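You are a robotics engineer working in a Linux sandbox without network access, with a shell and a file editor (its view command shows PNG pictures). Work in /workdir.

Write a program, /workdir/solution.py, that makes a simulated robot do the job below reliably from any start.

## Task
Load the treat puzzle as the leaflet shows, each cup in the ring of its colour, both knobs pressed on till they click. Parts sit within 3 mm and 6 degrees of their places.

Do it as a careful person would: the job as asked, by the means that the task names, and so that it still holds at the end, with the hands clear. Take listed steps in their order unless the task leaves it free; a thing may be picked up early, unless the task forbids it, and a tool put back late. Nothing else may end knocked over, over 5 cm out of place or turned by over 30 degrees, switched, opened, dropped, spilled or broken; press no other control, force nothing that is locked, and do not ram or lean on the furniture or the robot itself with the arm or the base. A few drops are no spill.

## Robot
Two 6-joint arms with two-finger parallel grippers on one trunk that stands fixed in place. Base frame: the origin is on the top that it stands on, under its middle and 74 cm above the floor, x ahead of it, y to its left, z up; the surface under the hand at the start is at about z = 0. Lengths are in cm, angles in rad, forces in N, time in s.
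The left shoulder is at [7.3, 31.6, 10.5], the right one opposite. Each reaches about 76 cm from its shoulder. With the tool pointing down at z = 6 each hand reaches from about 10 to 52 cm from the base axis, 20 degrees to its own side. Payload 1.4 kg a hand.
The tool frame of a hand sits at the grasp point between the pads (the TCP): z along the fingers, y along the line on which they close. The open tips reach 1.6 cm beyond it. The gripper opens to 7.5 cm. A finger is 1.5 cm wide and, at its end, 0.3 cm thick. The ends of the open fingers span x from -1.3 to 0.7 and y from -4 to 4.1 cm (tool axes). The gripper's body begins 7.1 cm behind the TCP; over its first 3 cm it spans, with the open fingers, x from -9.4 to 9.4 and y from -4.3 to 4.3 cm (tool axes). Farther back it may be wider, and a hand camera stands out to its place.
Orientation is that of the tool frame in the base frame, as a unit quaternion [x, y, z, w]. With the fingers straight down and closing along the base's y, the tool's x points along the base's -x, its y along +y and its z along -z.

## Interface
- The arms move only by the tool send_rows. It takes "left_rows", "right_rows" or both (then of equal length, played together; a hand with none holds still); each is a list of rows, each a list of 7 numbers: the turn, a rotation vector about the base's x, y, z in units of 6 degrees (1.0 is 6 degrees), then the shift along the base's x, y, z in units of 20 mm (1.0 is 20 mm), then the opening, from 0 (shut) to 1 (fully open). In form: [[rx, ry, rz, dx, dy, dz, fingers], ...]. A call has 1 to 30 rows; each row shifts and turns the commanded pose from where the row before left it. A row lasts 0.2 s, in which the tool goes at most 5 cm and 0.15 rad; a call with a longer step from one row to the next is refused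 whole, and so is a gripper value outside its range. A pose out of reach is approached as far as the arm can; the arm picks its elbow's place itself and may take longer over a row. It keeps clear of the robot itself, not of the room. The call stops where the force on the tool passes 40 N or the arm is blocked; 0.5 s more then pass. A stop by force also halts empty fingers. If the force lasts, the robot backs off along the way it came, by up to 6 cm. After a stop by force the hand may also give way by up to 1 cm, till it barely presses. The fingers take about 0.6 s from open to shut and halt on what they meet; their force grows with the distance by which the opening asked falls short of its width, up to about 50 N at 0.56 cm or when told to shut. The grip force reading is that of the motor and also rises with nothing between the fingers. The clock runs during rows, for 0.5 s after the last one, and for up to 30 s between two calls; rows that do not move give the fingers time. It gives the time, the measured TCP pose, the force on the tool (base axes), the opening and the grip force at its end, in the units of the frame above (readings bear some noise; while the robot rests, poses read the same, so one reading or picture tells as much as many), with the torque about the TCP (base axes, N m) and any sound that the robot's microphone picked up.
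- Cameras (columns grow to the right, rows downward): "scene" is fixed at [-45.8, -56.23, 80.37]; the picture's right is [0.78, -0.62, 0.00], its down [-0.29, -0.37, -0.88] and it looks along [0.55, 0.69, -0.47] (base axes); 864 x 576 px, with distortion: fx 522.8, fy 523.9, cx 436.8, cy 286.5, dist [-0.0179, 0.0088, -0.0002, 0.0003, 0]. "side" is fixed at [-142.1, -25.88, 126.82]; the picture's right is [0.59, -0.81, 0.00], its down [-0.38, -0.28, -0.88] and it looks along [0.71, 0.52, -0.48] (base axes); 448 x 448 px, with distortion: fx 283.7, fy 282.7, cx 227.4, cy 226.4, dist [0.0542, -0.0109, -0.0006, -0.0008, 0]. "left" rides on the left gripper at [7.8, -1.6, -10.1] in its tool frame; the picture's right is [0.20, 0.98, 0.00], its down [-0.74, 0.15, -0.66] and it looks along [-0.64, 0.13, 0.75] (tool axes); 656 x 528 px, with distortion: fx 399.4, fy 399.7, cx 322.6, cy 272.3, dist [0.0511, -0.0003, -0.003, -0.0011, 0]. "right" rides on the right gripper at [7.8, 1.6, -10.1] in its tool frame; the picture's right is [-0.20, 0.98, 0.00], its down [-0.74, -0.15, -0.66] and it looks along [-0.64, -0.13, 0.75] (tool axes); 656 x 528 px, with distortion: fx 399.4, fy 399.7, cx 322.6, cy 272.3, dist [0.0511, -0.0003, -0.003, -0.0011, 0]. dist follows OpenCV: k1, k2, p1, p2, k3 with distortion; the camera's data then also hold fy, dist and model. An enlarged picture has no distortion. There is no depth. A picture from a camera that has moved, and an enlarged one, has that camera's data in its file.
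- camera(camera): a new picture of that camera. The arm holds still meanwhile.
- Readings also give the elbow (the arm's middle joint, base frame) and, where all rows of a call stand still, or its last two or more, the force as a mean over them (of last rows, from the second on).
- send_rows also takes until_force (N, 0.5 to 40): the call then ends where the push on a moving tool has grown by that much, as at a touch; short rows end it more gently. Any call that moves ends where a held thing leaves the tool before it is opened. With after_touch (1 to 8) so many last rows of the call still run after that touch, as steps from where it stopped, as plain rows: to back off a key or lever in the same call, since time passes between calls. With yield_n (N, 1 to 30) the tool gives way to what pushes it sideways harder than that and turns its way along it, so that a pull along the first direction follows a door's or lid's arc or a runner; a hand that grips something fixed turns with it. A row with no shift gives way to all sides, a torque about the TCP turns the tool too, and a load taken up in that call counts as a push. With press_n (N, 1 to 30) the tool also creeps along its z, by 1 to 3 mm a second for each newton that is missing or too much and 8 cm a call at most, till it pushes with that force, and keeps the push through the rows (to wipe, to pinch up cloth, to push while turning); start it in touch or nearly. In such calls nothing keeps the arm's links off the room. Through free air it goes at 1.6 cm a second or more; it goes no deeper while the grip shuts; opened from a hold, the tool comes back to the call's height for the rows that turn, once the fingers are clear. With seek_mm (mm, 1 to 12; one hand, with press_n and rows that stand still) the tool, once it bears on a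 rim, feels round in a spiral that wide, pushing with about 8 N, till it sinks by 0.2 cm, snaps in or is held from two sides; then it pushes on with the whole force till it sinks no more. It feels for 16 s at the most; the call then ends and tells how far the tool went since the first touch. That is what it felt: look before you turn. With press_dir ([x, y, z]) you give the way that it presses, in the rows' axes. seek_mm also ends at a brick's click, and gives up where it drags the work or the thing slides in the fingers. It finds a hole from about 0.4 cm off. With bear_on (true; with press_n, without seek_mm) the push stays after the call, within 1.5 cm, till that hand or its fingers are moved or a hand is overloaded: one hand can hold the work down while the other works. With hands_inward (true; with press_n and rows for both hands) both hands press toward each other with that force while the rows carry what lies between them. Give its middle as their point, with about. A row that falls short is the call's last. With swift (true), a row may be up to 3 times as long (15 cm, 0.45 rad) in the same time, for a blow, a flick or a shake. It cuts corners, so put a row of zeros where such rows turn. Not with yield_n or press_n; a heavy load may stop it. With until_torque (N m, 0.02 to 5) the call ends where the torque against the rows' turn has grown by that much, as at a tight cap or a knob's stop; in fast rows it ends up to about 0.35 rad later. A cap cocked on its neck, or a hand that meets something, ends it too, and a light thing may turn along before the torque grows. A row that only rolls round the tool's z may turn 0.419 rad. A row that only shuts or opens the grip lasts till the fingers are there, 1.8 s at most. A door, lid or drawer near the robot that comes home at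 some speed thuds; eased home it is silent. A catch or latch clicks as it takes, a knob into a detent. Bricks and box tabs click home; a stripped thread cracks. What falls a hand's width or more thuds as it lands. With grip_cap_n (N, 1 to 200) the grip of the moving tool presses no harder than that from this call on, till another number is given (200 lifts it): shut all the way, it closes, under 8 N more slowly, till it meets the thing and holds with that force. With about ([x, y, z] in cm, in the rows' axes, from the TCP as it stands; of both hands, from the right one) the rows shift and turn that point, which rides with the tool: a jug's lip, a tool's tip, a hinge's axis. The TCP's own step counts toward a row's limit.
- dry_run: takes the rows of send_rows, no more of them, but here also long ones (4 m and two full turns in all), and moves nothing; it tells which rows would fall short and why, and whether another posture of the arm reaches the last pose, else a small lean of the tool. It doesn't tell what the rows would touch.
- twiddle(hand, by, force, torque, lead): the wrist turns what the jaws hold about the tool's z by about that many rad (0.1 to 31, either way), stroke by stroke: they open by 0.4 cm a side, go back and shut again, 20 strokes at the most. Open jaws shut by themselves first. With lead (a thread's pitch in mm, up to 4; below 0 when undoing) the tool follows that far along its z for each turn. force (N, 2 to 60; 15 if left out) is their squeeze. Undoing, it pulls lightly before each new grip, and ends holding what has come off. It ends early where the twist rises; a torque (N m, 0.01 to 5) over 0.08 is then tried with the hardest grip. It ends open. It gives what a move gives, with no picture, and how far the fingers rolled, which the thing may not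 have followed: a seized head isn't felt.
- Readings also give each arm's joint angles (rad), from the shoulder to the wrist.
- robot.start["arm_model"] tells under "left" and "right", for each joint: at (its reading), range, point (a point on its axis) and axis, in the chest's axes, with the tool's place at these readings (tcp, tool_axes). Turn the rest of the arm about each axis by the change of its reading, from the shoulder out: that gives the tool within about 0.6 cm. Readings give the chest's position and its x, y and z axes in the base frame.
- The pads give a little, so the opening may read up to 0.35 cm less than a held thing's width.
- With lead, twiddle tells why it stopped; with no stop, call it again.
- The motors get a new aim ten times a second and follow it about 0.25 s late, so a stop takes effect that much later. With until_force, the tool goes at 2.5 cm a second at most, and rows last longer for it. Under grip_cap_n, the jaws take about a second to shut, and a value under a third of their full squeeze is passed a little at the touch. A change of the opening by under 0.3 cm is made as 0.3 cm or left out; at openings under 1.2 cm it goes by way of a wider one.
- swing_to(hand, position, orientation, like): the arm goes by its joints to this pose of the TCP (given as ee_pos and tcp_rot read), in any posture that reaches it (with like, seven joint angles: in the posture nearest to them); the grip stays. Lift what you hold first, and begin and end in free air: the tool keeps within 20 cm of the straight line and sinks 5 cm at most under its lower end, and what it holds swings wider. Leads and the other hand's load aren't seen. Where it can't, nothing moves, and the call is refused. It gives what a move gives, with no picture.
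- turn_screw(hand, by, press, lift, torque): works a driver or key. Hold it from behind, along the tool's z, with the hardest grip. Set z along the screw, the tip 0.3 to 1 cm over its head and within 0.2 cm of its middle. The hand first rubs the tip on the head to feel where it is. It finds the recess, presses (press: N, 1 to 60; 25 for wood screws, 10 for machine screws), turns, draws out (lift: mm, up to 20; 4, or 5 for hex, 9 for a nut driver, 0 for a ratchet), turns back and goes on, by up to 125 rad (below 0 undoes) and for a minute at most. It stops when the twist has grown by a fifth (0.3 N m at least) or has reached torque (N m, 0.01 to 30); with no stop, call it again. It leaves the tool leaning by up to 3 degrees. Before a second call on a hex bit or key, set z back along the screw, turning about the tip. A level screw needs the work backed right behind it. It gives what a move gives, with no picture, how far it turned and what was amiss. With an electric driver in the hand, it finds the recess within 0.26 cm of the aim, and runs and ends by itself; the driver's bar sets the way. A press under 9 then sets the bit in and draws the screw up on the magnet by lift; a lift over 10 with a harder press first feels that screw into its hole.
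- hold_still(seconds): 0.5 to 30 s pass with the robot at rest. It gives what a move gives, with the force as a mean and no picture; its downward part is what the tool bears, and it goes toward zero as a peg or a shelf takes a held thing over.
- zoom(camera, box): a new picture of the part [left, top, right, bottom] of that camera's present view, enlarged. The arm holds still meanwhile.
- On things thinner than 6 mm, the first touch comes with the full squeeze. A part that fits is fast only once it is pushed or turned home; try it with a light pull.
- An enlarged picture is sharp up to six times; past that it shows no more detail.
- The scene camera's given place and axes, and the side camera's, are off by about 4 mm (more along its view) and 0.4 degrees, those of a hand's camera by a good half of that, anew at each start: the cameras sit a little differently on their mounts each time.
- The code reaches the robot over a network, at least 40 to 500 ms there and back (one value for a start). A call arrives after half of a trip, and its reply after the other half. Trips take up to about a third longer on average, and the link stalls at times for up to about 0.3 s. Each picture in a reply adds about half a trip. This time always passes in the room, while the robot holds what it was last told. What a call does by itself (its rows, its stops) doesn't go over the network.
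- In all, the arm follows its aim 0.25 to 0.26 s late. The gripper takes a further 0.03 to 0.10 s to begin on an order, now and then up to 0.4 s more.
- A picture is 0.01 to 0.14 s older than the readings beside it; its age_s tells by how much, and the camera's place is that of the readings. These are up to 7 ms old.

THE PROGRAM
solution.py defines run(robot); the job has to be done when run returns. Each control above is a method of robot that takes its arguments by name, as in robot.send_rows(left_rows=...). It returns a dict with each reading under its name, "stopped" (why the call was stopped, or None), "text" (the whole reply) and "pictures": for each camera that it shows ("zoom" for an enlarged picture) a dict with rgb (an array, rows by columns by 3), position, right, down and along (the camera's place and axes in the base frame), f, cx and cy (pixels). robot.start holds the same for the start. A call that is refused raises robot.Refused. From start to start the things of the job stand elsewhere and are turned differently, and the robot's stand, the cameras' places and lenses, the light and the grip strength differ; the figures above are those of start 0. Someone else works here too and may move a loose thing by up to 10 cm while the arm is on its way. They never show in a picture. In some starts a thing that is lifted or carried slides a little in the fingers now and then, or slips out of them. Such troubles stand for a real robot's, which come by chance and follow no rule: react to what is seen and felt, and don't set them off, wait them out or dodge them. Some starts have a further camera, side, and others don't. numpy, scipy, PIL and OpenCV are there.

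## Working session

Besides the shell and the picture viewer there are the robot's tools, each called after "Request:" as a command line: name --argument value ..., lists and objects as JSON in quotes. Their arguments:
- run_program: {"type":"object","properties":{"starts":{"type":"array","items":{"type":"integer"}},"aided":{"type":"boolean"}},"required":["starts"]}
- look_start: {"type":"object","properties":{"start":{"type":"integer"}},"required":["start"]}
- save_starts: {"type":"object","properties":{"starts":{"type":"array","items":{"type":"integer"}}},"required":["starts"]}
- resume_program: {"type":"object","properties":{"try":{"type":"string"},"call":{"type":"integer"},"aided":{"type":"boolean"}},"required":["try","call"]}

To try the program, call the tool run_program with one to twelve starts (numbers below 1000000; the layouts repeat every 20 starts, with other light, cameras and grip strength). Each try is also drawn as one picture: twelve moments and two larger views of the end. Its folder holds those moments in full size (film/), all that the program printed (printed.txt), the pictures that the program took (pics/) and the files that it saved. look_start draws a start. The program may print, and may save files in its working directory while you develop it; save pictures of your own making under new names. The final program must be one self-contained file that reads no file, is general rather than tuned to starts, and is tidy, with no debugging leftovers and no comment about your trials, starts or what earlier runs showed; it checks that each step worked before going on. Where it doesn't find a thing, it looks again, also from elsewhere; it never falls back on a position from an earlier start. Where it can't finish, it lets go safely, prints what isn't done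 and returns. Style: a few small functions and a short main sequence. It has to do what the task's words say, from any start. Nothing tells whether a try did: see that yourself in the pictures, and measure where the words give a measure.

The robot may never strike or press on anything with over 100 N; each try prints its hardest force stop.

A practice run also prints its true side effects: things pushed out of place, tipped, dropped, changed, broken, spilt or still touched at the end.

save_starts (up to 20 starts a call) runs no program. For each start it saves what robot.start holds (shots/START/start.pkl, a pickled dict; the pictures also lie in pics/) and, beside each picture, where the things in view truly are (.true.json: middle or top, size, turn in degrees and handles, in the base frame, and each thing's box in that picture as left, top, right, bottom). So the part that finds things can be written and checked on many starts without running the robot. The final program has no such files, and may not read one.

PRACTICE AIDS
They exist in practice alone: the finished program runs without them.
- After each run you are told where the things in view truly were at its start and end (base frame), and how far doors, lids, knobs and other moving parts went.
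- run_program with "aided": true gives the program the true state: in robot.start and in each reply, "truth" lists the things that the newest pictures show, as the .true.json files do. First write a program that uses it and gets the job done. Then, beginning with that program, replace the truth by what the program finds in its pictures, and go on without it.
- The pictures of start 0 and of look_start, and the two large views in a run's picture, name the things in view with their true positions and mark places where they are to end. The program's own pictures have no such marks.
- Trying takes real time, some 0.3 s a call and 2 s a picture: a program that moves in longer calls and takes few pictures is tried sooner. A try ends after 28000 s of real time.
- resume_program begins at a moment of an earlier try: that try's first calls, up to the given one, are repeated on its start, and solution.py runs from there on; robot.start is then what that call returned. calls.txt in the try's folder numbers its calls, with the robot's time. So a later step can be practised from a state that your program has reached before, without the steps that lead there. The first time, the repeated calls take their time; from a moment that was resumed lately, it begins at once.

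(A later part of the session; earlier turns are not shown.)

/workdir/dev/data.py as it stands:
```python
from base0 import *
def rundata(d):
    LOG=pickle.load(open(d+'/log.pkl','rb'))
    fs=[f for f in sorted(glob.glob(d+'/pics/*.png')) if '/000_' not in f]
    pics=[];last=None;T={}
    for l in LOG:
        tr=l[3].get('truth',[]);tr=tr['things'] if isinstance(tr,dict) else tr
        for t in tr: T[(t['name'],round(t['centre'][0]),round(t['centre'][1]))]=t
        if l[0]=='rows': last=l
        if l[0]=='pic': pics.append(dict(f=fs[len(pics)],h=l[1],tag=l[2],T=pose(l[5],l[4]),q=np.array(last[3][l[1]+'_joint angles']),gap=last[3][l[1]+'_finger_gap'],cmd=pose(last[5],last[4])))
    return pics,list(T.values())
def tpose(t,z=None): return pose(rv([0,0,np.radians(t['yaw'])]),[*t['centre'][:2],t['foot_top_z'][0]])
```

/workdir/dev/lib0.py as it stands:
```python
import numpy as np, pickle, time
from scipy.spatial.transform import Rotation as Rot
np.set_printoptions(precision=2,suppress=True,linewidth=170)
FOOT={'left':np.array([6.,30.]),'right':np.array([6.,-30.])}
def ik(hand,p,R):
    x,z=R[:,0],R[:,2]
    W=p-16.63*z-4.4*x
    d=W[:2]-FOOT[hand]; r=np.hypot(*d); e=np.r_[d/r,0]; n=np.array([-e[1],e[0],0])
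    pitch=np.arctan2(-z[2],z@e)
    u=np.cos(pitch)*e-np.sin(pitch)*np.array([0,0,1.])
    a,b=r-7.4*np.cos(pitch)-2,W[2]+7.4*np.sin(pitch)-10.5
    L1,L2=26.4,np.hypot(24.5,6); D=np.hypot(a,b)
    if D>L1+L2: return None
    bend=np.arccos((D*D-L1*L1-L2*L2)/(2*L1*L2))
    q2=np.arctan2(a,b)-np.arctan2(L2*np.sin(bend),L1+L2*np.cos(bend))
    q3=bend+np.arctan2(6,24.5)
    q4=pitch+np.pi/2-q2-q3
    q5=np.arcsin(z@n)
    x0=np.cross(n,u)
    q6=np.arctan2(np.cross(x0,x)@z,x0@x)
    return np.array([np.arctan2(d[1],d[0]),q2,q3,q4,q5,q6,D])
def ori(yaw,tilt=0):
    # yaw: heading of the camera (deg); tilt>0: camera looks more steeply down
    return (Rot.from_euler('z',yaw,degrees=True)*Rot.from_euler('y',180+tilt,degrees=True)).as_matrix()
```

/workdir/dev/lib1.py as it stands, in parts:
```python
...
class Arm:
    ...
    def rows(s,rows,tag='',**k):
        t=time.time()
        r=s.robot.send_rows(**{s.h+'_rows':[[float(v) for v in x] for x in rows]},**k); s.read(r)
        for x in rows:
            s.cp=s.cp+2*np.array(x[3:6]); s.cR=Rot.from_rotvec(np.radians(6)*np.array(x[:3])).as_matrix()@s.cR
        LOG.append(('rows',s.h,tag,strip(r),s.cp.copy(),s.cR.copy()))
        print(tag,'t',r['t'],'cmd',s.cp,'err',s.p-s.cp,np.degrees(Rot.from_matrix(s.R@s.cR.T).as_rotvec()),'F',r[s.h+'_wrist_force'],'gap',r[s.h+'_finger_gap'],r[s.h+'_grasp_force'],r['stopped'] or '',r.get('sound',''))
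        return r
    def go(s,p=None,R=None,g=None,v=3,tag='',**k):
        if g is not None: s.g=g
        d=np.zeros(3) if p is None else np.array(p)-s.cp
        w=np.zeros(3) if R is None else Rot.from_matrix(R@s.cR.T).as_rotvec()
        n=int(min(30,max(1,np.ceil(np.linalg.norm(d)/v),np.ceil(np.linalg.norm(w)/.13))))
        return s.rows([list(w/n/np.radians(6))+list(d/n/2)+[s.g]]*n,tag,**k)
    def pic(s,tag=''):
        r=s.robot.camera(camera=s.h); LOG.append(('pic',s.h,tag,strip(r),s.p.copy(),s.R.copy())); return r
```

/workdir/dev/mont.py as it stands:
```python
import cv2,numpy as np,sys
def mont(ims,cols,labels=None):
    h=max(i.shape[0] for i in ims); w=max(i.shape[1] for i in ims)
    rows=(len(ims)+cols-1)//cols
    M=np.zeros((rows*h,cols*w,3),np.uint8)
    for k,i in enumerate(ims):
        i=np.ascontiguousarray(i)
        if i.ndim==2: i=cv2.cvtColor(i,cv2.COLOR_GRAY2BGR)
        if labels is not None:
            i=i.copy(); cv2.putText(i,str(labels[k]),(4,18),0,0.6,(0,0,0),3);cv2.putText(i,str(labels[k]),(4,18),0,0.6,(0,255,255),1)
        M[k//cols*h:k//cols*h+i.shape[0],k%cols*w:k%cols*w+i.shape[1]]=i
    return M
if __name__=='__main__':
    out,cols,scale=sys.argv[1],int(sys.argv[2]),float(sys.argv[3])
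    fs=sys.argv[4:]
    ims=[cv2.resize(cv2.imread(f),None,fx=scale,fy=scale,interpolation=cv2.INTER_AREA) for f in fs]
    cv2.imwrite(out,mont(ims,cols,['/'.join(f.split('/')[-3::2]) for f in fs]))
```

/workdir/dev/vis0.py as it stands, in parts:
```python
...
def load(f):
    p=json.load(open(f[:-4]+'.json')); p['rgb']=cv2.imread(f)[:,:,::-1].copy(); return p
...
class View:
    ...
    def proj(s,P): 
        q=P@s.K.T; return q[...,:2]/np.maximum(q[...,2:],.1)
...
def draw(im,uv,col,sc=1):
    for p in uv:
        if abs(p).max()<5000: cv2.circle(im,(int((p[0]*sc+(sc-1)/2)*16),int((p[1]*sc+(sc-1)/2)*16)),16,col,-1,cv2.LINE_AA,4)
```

View /workdir/v/a.png

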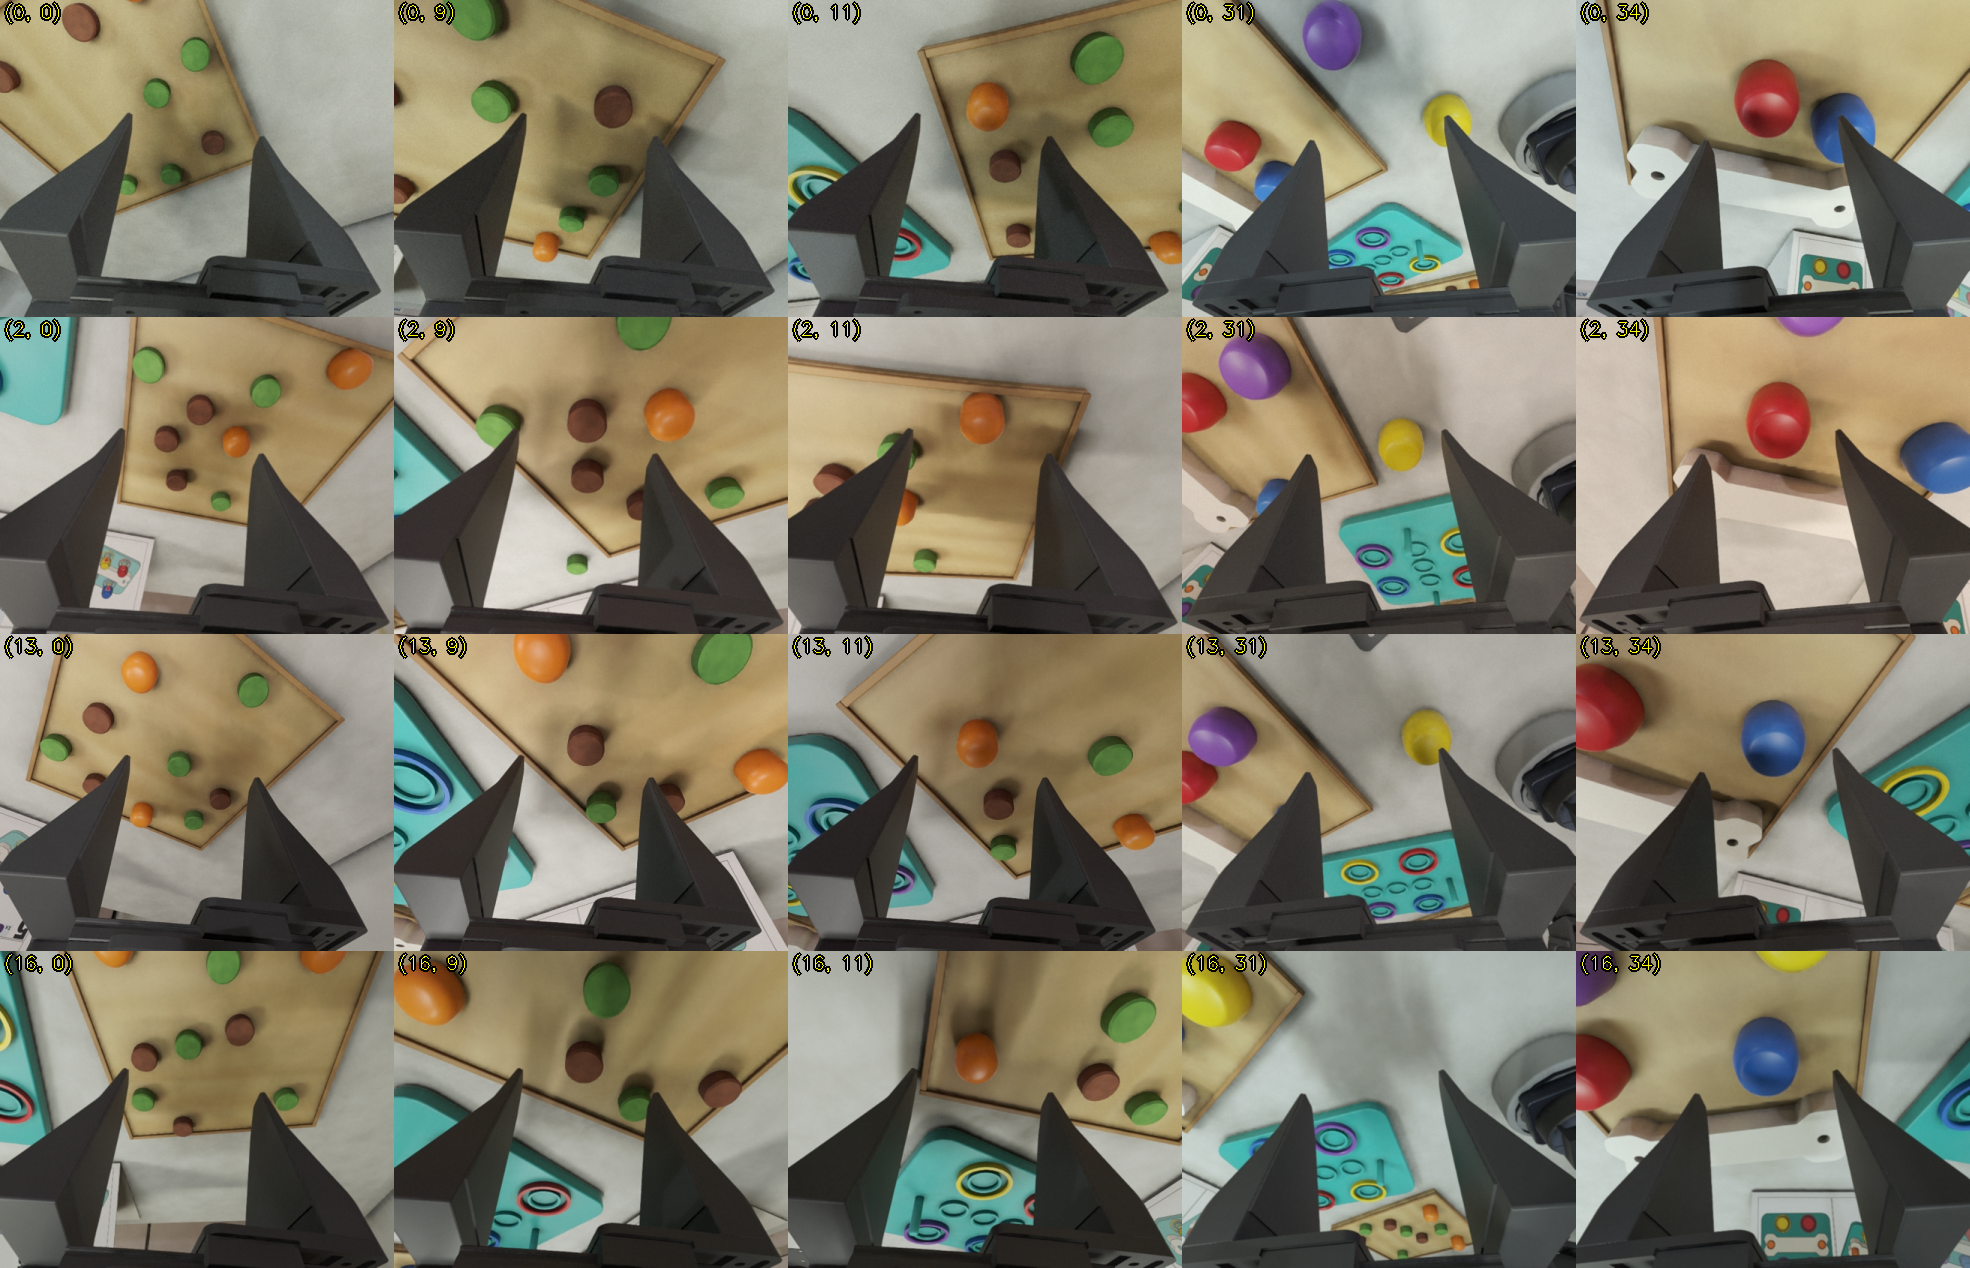

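```bash
cd /workdir && sed -i "s/^        print(tag,'t'/        say(tag,'t'/" dev/lib1.py && cat >> dev/lib1.py <<'E'
def say(*a):
    with open('log.txt','a') as f: print(*a,file=f)
def zoomat(robot,cam,P,w,pic=None):
    p=pic or robot.start['pictures'][cam];d=np.array(P)-p['position'];z=d@p['along']
    u,v=p['cx']+p['f']*(d@p['right'])/z,p['cy']+p['f']*(d@p['down'])/z
    return robot.zoom(camera=cam,box=[int(u-w),int(v-w*.66),int(u+w),int(v+w*.66)])
E
cat dev/lib0.py dev/lib1.py - > solution.py <<'E'
def run(robot):
    L=Arm(robot,'left');R=Arm(robot,'right')
    L.go([25,10,11],ori(0))
    R.go([25,-12,12],ori(60,-20));R.go([25,-8,12],ori(90,-50));R.pic()
    L.go(None,ori(-90));R.pic()
    L.go(g=.35);R.pic();L.go(g=0);R.pic()
    L.go([25,40,12],ori(0),g=1)
    R.go([25,-20,12],ori(0))
    for h,A,sg in(('left',L,1),('right',R,-1)):
      for p in ([9,1,4],[8,-7,4],[4,-11,4],[2,-14,4],[6,-8,4],[10,0,4],[12,10,5],[12,-18,4]):
        if h=='left' and p[1]<0: continue
        o=[]
        d=np.array(p[:2])-FOOT[h]; az=np.degrees(np.arctan2(d[1],d[0]))
        for ry in range(-110,111,20):
            def row(p0,R0,p1,R1): return [float(x) for x in list(Rot.from_matrix(R1@R0.T).as_rotvec()/np.radians(6))+list((np.array(p1)-p0)/2)+[1]]
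            m=np.array([22,sg*10,10.]);R1=ori(-sg*50+ry);u=np.array(p)+[0,0,6]
            r=robot.dry_run(**{h+'_rows':[row(A.cp,A.cR,m,ori(-sg*50)),row(m,ori(-sg*50),m,R1),row(m,R1,u,ori(az+ry)),row(u,R1,p,R1)]})
            say(h,p,ry,round(az+ry),r['text'].replace('\n',' | '),[k for k in r if k not in('text','truth','pictures','stopped')] if ry==-110 else '')
E
```

```text
(no output)
```

Request:
run_program --starts '[10]' --aided true

```text
start 10: the program ran to its end; ended at 30 s after 144 calls; force stops 0; side effects: none; picture: runs/005_start10/film.png
truly, at the start (base frame, cm): puzzle base middle [29.5, 9.6, 2.9], turned 18.0 degrees; mint treat middle [40.0, 47.8, 1.6], turned -147.0 degrees; liver treat middle [35.2, 44.8, 1.6], turned -7.0 degrees; mint treat middle [20.8, 35.6, 1.6], turned 55.0 degrees; liver treat middle [27.7, 30.1, 1.6], turned -104.0 degrees; mint treat middle [32.4, 39.4, 1.6], turned -145.0 degrees; liver treat middle [32.3, 33.2, 1.6], turned 10.0 degrees; mint treat middle [37.4, 36.5, 1.6], turned 9.0 degrees; hiding cup middle [26.4, -13.8, 2.7], turned 148.0 degrees; hiding cup middle [30.7, -26.6, 2.7], turned -91.0 degrees; hiding cup middle [12.4, -16.5, 1.9], turned -105.0 degrees; hiding cup middle [23.0, -23.5, 2.7], turned -1.0 degrees; bone cover middle [38.9, -21.8, 2.1], turned -91.0 degrees; lock knob middle [25.6, 44.3, 2.1], turned -70.0 degrees; lock knob middle [27.3, 35.3, 2.1], turned 124.0 degrees; cup parts board middle [31.1, -21.6, 0.6], turned -91.0 degrees
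truly, at the end (base frame, cm): puzzle base middle [29.5, 9.6, 2.9], turned 18.0 degrees; mint treat middle [40.0, 47.8, 1.6], turned -147.0 degrees; liver treat middle [35.2, 44.8, 1.6], turned -7.0 degrees; mint treat middle [20.8, 35.6, 1.6], turned 55.0 degrees; liver treat middle [27.7, 30.1, 1.6], turned -104.0 degrees; mint treat middle [32.4, 39.4, 1.6], turned -145.0 degrees; liver treat middle [32.3, 33.2, 1.6], turned 10.0 degrees; mint treat middle [37.4, 36.5, 1.6], turned 9.0 degrees; hiding cup middle [26.4, -13.8, 2.7], turned 148.0 degrees; hiding cup middle [30.7, -26.6, 2.7], turned -91.0 degrees; hiding cup middle [12.4, -16.5, 1.9], turned -105.0 degrees; hiding cup middle [23.0, -23.5, 2.7], turned -1.0 degrees; bone cover middle [38.9, -21.8, 2.1], turned -91.0 degrees; lock knob middle [25.6, 44.3, 2.1], turned -70.0 degrees; lock knob middle [27.3, 35.3, 2.1], turned 124.0 degrees; treat parts board middle [30.2, 37.7, 0.6], turned -88.0 degrees
```

```bash
cd /workdir; python3 dev/mont.py v/a.png 2 1 runs/005*/pics/0[0-9][1-9]_right.png runs/005*/pics/0[1-9]0_right.png 2>/dev/null || python3 dev/mont.py v/a.png 2 1 $(ls runs/005*/pics/*_right.png | tail -n +2); tail -n +10 runs/005*/log.txt | cut -c1-330 | head -14
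```

```text
left [9, 1, 4] -90 -174 left hand would fall short: row 4 (row 4: the arm would meet the robot's body; short by 5.9 cm and 0.0 rad; no clear posture reaches the last pose from here; it does with the tool turned by [-0.209, 0.157, 0.0] rad about the base axes) 
left [9, 1, 4] -70 -154 left hand would fall short: row 3, 4 (row 3: the arm would meet the robot's body; short by 1.3 cm and 0.052 rad; no clear posture reaches the last pose from here; it does with the tool turned by [-0.489, 0.175, 0.0] rad about the base axes) 
left [9, 1, 4] -50 -134 left hand would fall short: row 3, 4 (row 3: the arm would meet the robot's body; short by 2.1 cm and 0.087 rad; no clear posture reaches the last pose from here; it does with the tool turned by [0.367, 0.384, 0.0] rad about the base axes) 
left [9, 1, 4] -30 -114 left hand would fall short: row 4 (row 4: the arm would meet the robot's body; short by 3.5 cm and 0.0 rad; no clear posture reaches the last pose from here) 
left [9, 1, 4] -10 -94 left hand would fall short: row 4 (row 4: the arm would meet the robot's body; short by 2.5 cm and 0.0 rad; no clear posture reaches the last pose from here) 
left [9, 1, 4] 10 -74 left hand would fall short: row 4 (row 4: the arm would meet the robot's body; short by 2.5 cm and 0.0 rad; no clear posture reaches the last pose from here) 
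left [9, 1, 4] 30 -54 left hand would fall short: row 4 (row 4: the arm would meet the robot's body; short by 2.4 cm and 0.0 rad; no clear posture reaches the last pose from here) 
left [9, 1, 4] 50 -34 every row is in reach 
left [9, 1, 4] 70 -14 left hand would fall short: row 4 (row 4: the arm would meet the robot's body; short by 3.1 cm and 0.0 rad; no clear posture reaches the last pose from here; it does with the tool turned by [-0.262, 0.07, 0.0] rad about the base axes) 
left [9, 1, 4] 90 6 left hand would fall short: row 4 (row 4: the arm would meet the robot's body; short by 2.2 cm and 0.0 rad; no clear posture reaches the last pose from here; it does with the tool turned by [-0.209, 0.157, 0.0] rad about the base axes) 
left [9, 1, 4] 110 26 every row is in reach 
left [10, 0, 4] -110 -192 left hand would fall short: row 4 (row 4: the arm would meet the robot's body; short by 2.8 cm and 0.0 rad; no clear posture reaches the last pose from here; it does with the tool turned by [-0.14, 0.227, 0.0] rad about the base axes) ['left hand would fall short']
left [10, 0, 4] -90 -172 left hand would fall short: row 4 (row 4: the arm would meet the robot's body; short by 4.0 cm and 0.0 rad; no clear posture reaches the last pose from here; it does with the tool turned by [-0.209, 0.157, 0.0] rad about the base axes) 
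left [10, 0, 4] -70 -152 left hand would fall short: row 3, 4 (row 3: the arm would meet the robot's body; short by 1.1 cm and 0.035 rad; no clear posture reaches the last pose from here; it does with the tool turned by [-0.506, 0.157, 0.0] rad about the base axes) 
```

View /workdir/v/a.png

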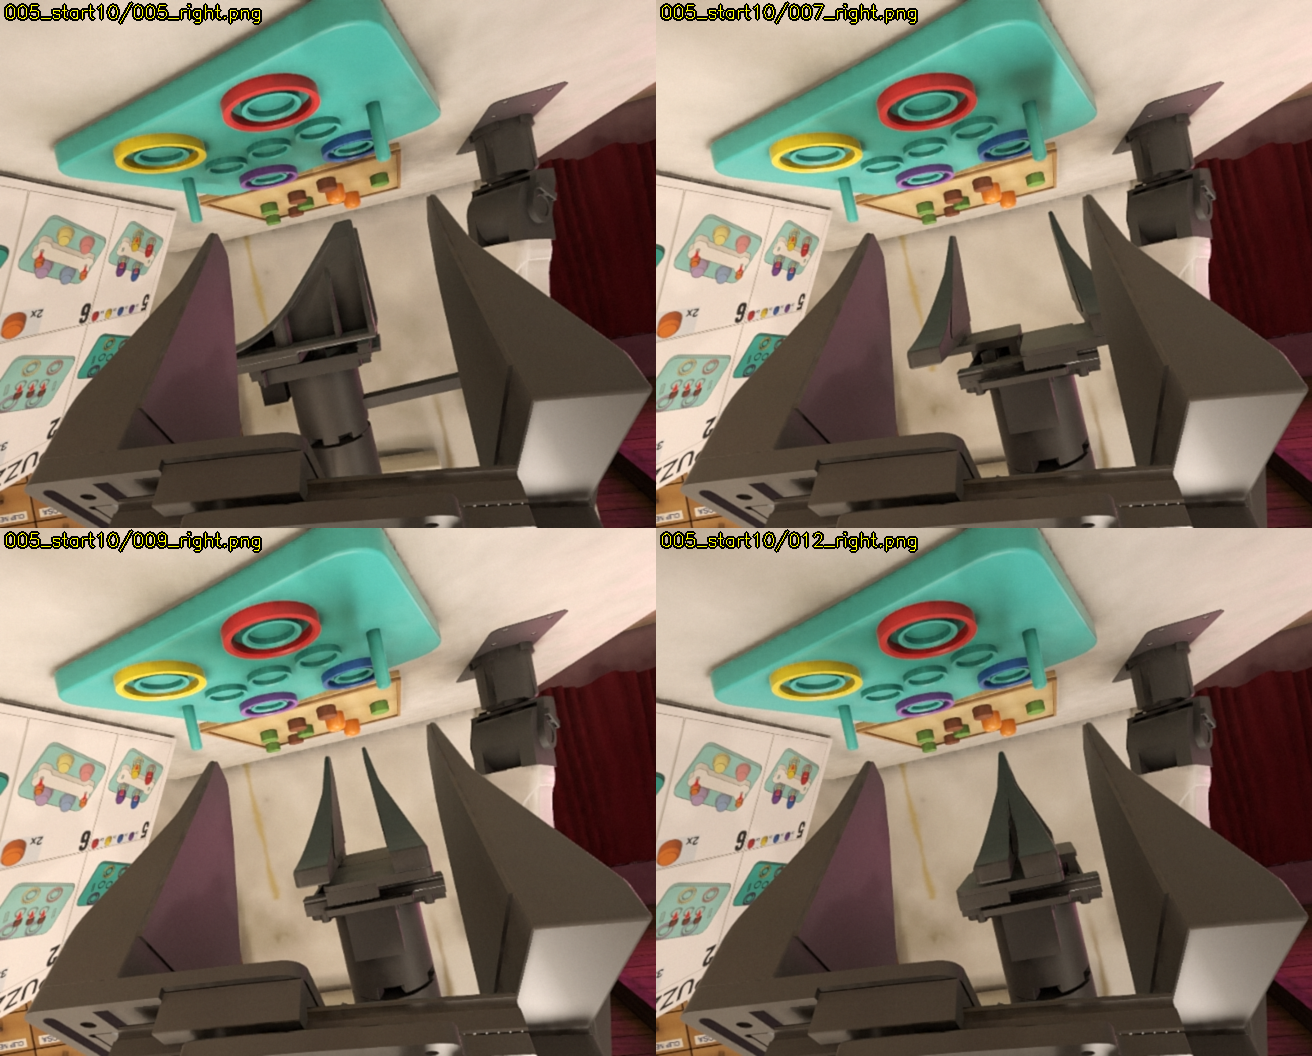

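```bash
cd /workdir; python3 - <<'E'
import re,glob,collections
D=collections.defaultdict(list)
for l in open(glob.glob('runs/005*/log.txt')[0]):
    m=re.match(r'(\w+ \[.*?\]) (-?\d+) (-?\d+) (.*)',l)
    if m:
        t=m[4];s=re.search(r'row (\d): (.*?); short by ([\d.]+)',t)
        D[m[1]].append(m[3]+':'+('ok' if 'every' in t else f"r{s[1]}{'b' if 'body' in s[2] else s[2]}{s[3]}"))
for k,v in D.items(): print(k,*v)
E
cd dev; python3 - <<'E'
from data import *
ims=[]
for s in (2,):
    pics,tr=rundata(f'../runs/004_start{s}')
    for i in (6,3,5,30,27,29):
        v=View(load(pics[i]['f']));im=(255*(v.rgb[...,::-1]/255)**.6).astype(np.uint8).copy()
        C=inv(v.T)@pics[i]['T'];g=pics[i]['gap']/2
        for sg in(1,-1):
            P=np.array([[x,sg*g,z] for x in(-1,0,1) for z in(1.6,0,-2,-4)])
            draw(im,v.proj(app(C,P)),(0,0,255))
        for x in range(0,656,50): cv2.line(im,(x,0),(x,528),(255,0,0),1) if 0 else None
        ims.append(im)
cv2.imwrite('../v/a.png',mont(ims,3))
E
```

```text
left [9, 1, 4] -194:r3b1.4 -174:r4b5.9 -154:r3b1.3 -134:r3b2.1 -114:r4b3.5 -94:r4b2.5 -74:r4b2.5 -54:r4b2.4 -34:ok -14:r4b3.1 6:r4b2.2 26:ok
left [10, 0, 4] -192:r4b2.8 -172:r4b4.0 -152:r3b1.1 -132:r4b4.5 -112:r4b1.0 -92:ok -72:ok -52:ok -32:ok -12:r4b0.9 8:ok 28:ok
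left [12, 10, 5] -183:ok -163:ok -143:ok -123:ok -103:ok -83:ok -63:ok -43:ok -23:ok -3:ok 17:ok 37:ok
right [9, 1, 4] -26:ok -6:ok 14:r4b3.7 34:ok 54:ok 74:r4b2.5 94:r4b2.5 114:r4b2.5 134:r4b4.8 154:r3b2.5 174:r4b6.0 194:r4b5.3
right [8, -7, 4] -25:ok -5:ok 15:ok 35:ok 55:ok 75:ok 95:r4b2.8 115:r3b1.1 135:r4b3.0 155:r4b1.9 175:r3b0.7 195:r4b1.3
right [4, -11, 4] -14:ok 6:ok 26:ok 46:ok 66:r4b1.9 86:r3b0.7 106:ok 126:r4b4.1 146:r3b0.7 166:r3b0.7 186:ok 206:ok
right [2, -14, 4] -6:r4b0.6 14:ok 34:ok 54:ok 74:ok 94:r4b3.0 114:r4b5.9 134:r4b3.6 154:ok 174:ok 194:ok 214:ok
right [6, -8, 4] -20:r4b2.1 0:ok 20:ok 40:ok 60:r4b1.0 80:r4b3.0 100:r3b1.3 120:r3b1.1 140:r4b4.9 160:r3b1.0 180:r3b2.0 200:r4b1.9
right [10, 0, 4] -28:ok -8:ok 12:r4b0.7 32:ok 52:ok 72:ok 92:ok 112:r4b0.9 132:r4b3.6 152:r3b1.1 172:r4b3.6 192:r4b2.8
right [12, 10, 5] -29:ok -9:ok 11:ok 31:ok 51:ok 71:ok 91:ok 111:ok 131:ok 151:ok 171:ok 191:ok
right [12, -18, 4] -47:r4b3.5 -27:r4b3.5 -7:ok 13:ok 33:ok 53:r4b0.7 73:r4b3.9 93:r4b2.5 113:r4b3.4 133:r4b3.5 153:r4b3.5 173:r4b2.7
```

View /workdir/v/a.png

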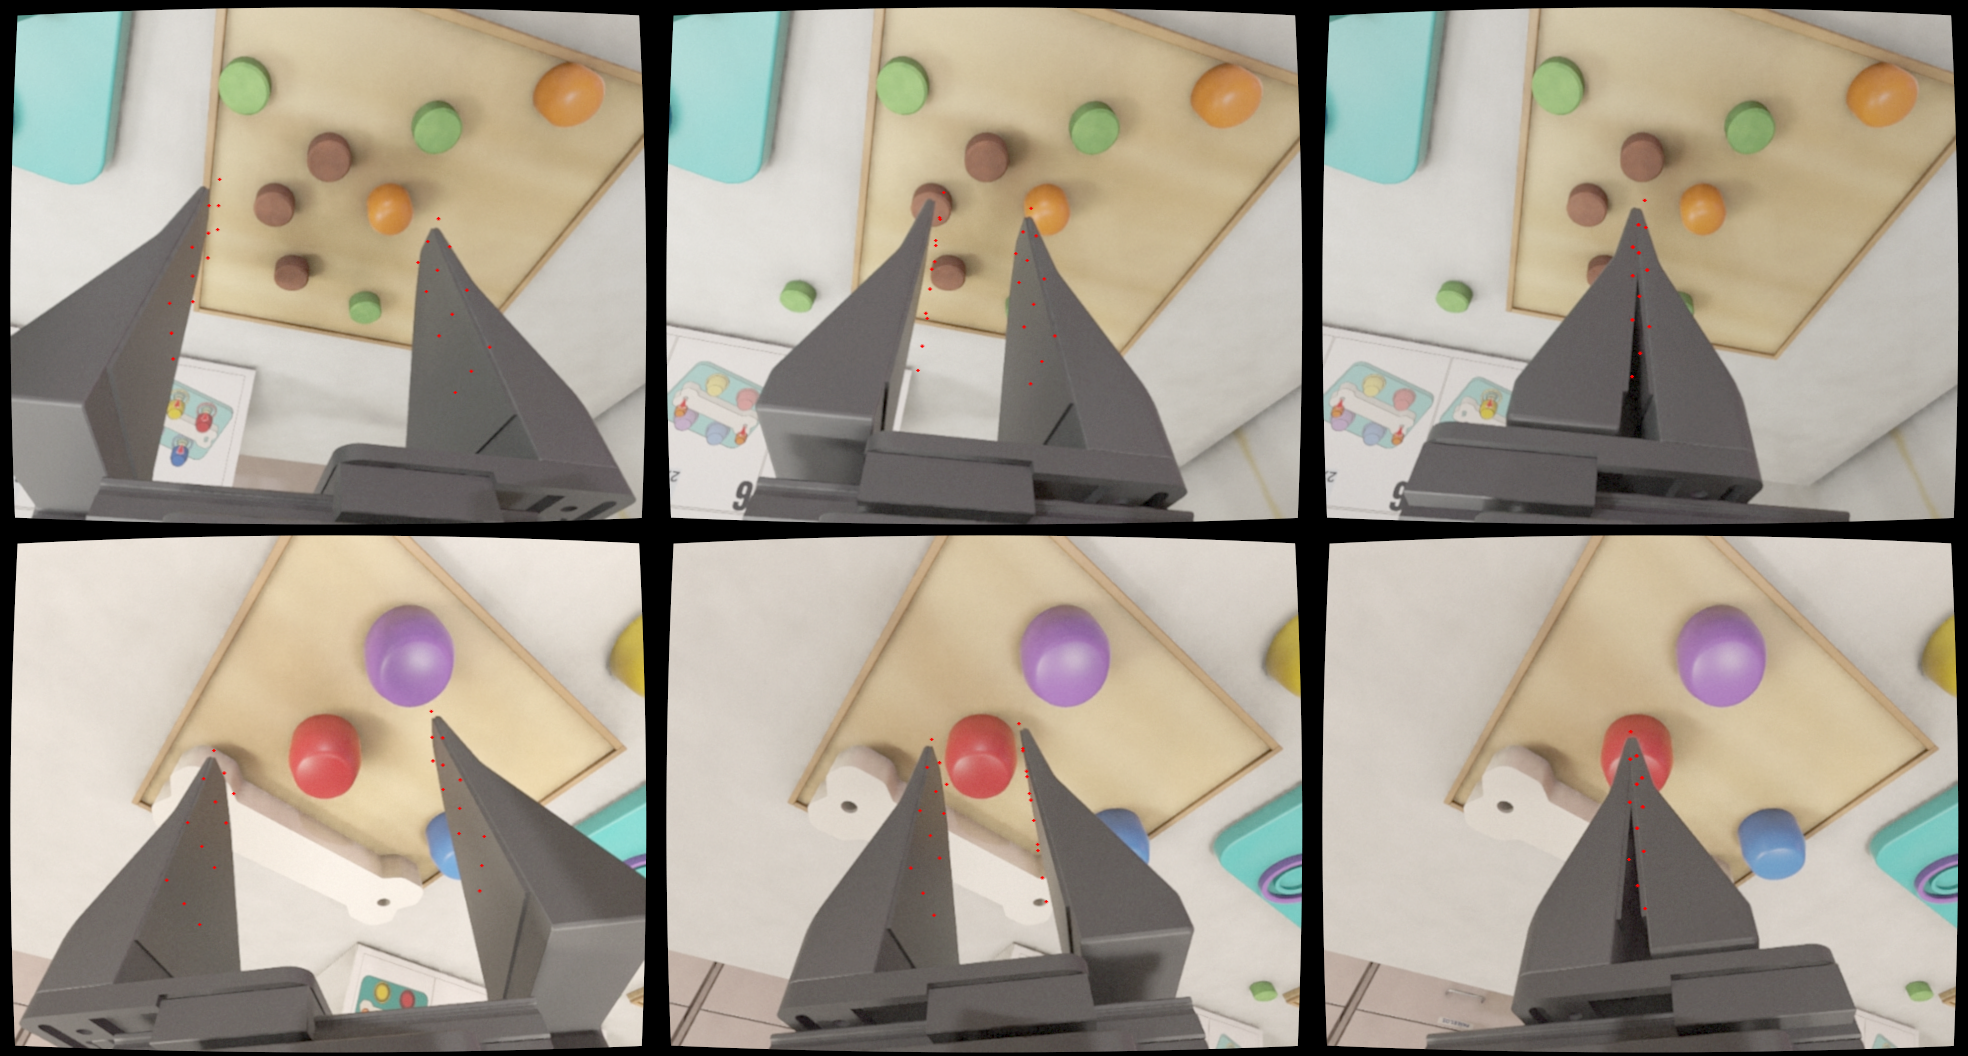

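```bash
cd /workdir/dev && cat > c1.py <<'E'
from data import *
fs=sorted(glob.glob('../shots/*/pics/000_left.png'))+[f for f in sorted(glob.glob('../runs/00[345]*/pics/*t.png'))][::3]
Hh=np.zeros((2,360,100))
gs=[]
for f in fs:
    rgb=cv2.GaussianBlur(cv2.imread(f)[:,:,::-1].astype(np.float32)/255,(0,0),1)
    m=np.zeros(rgb.shape[:2],bool);m[:180]=1;m[:420,250:400]=1
    hsv=cv2.cvtColor(rgb,cv2.COLOR_RGB2HSV);pale=m&(hsv[...,1]<.22)&(hsv[...,2]>.4)
    g=np.median(rgb[pale],0) if pale.sum()>1000 else np.ones(3);g=g/g.mean();gs.append(g)
    for k,h in enumerate((hsv,cv2.cvtColor((rgb/g).astype(np.float32),cv2.COLOR_RGB2HSV))):
        gr=cv2.morphologyEx(rgb,cv2.MORPH_GRADIENT,np.ones((5,5))).max(2)<.06
        x=h[m&gr];Hh[k]+=np.histogram2d((x[:,0]+45)%360,x[:,1],(360,100),((0,360),(0,1)))[0]
print(np.min(gs,0),np.max(gs,0))
ims=[]
for k in(0,1):
    im=cv2.applyColorMap(cv2.resize((np.log1p(Hh[k].T)/np.log(30000)*255).clip(0,255).astype(np.uint8),None,fx=5,fy=4,interpolation=0),cv2.COLORMAP_INFERNO)
    for h in range(-40,315,10): cv2.putText(im,str(h),((h+45)*5,395),0,.35,(255,255,255));cv2.line(im,((h+45)*5,0),((h+45)*5,400),(70,70,70))
    for s in range(10): cv2.line(im,(0,s*40),(1800,s*40),(70,70,70));cv2.putText(im,str(s/10),(0,s*40),0,.35,(255,255,255))
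    ims.append(im)
cv2.imwrite('../v/a.png',mont(ims,1))
E
python3 c1.py
```

```text
[0.969 1.002 0.895] [1.091 1.034 1.009]
```

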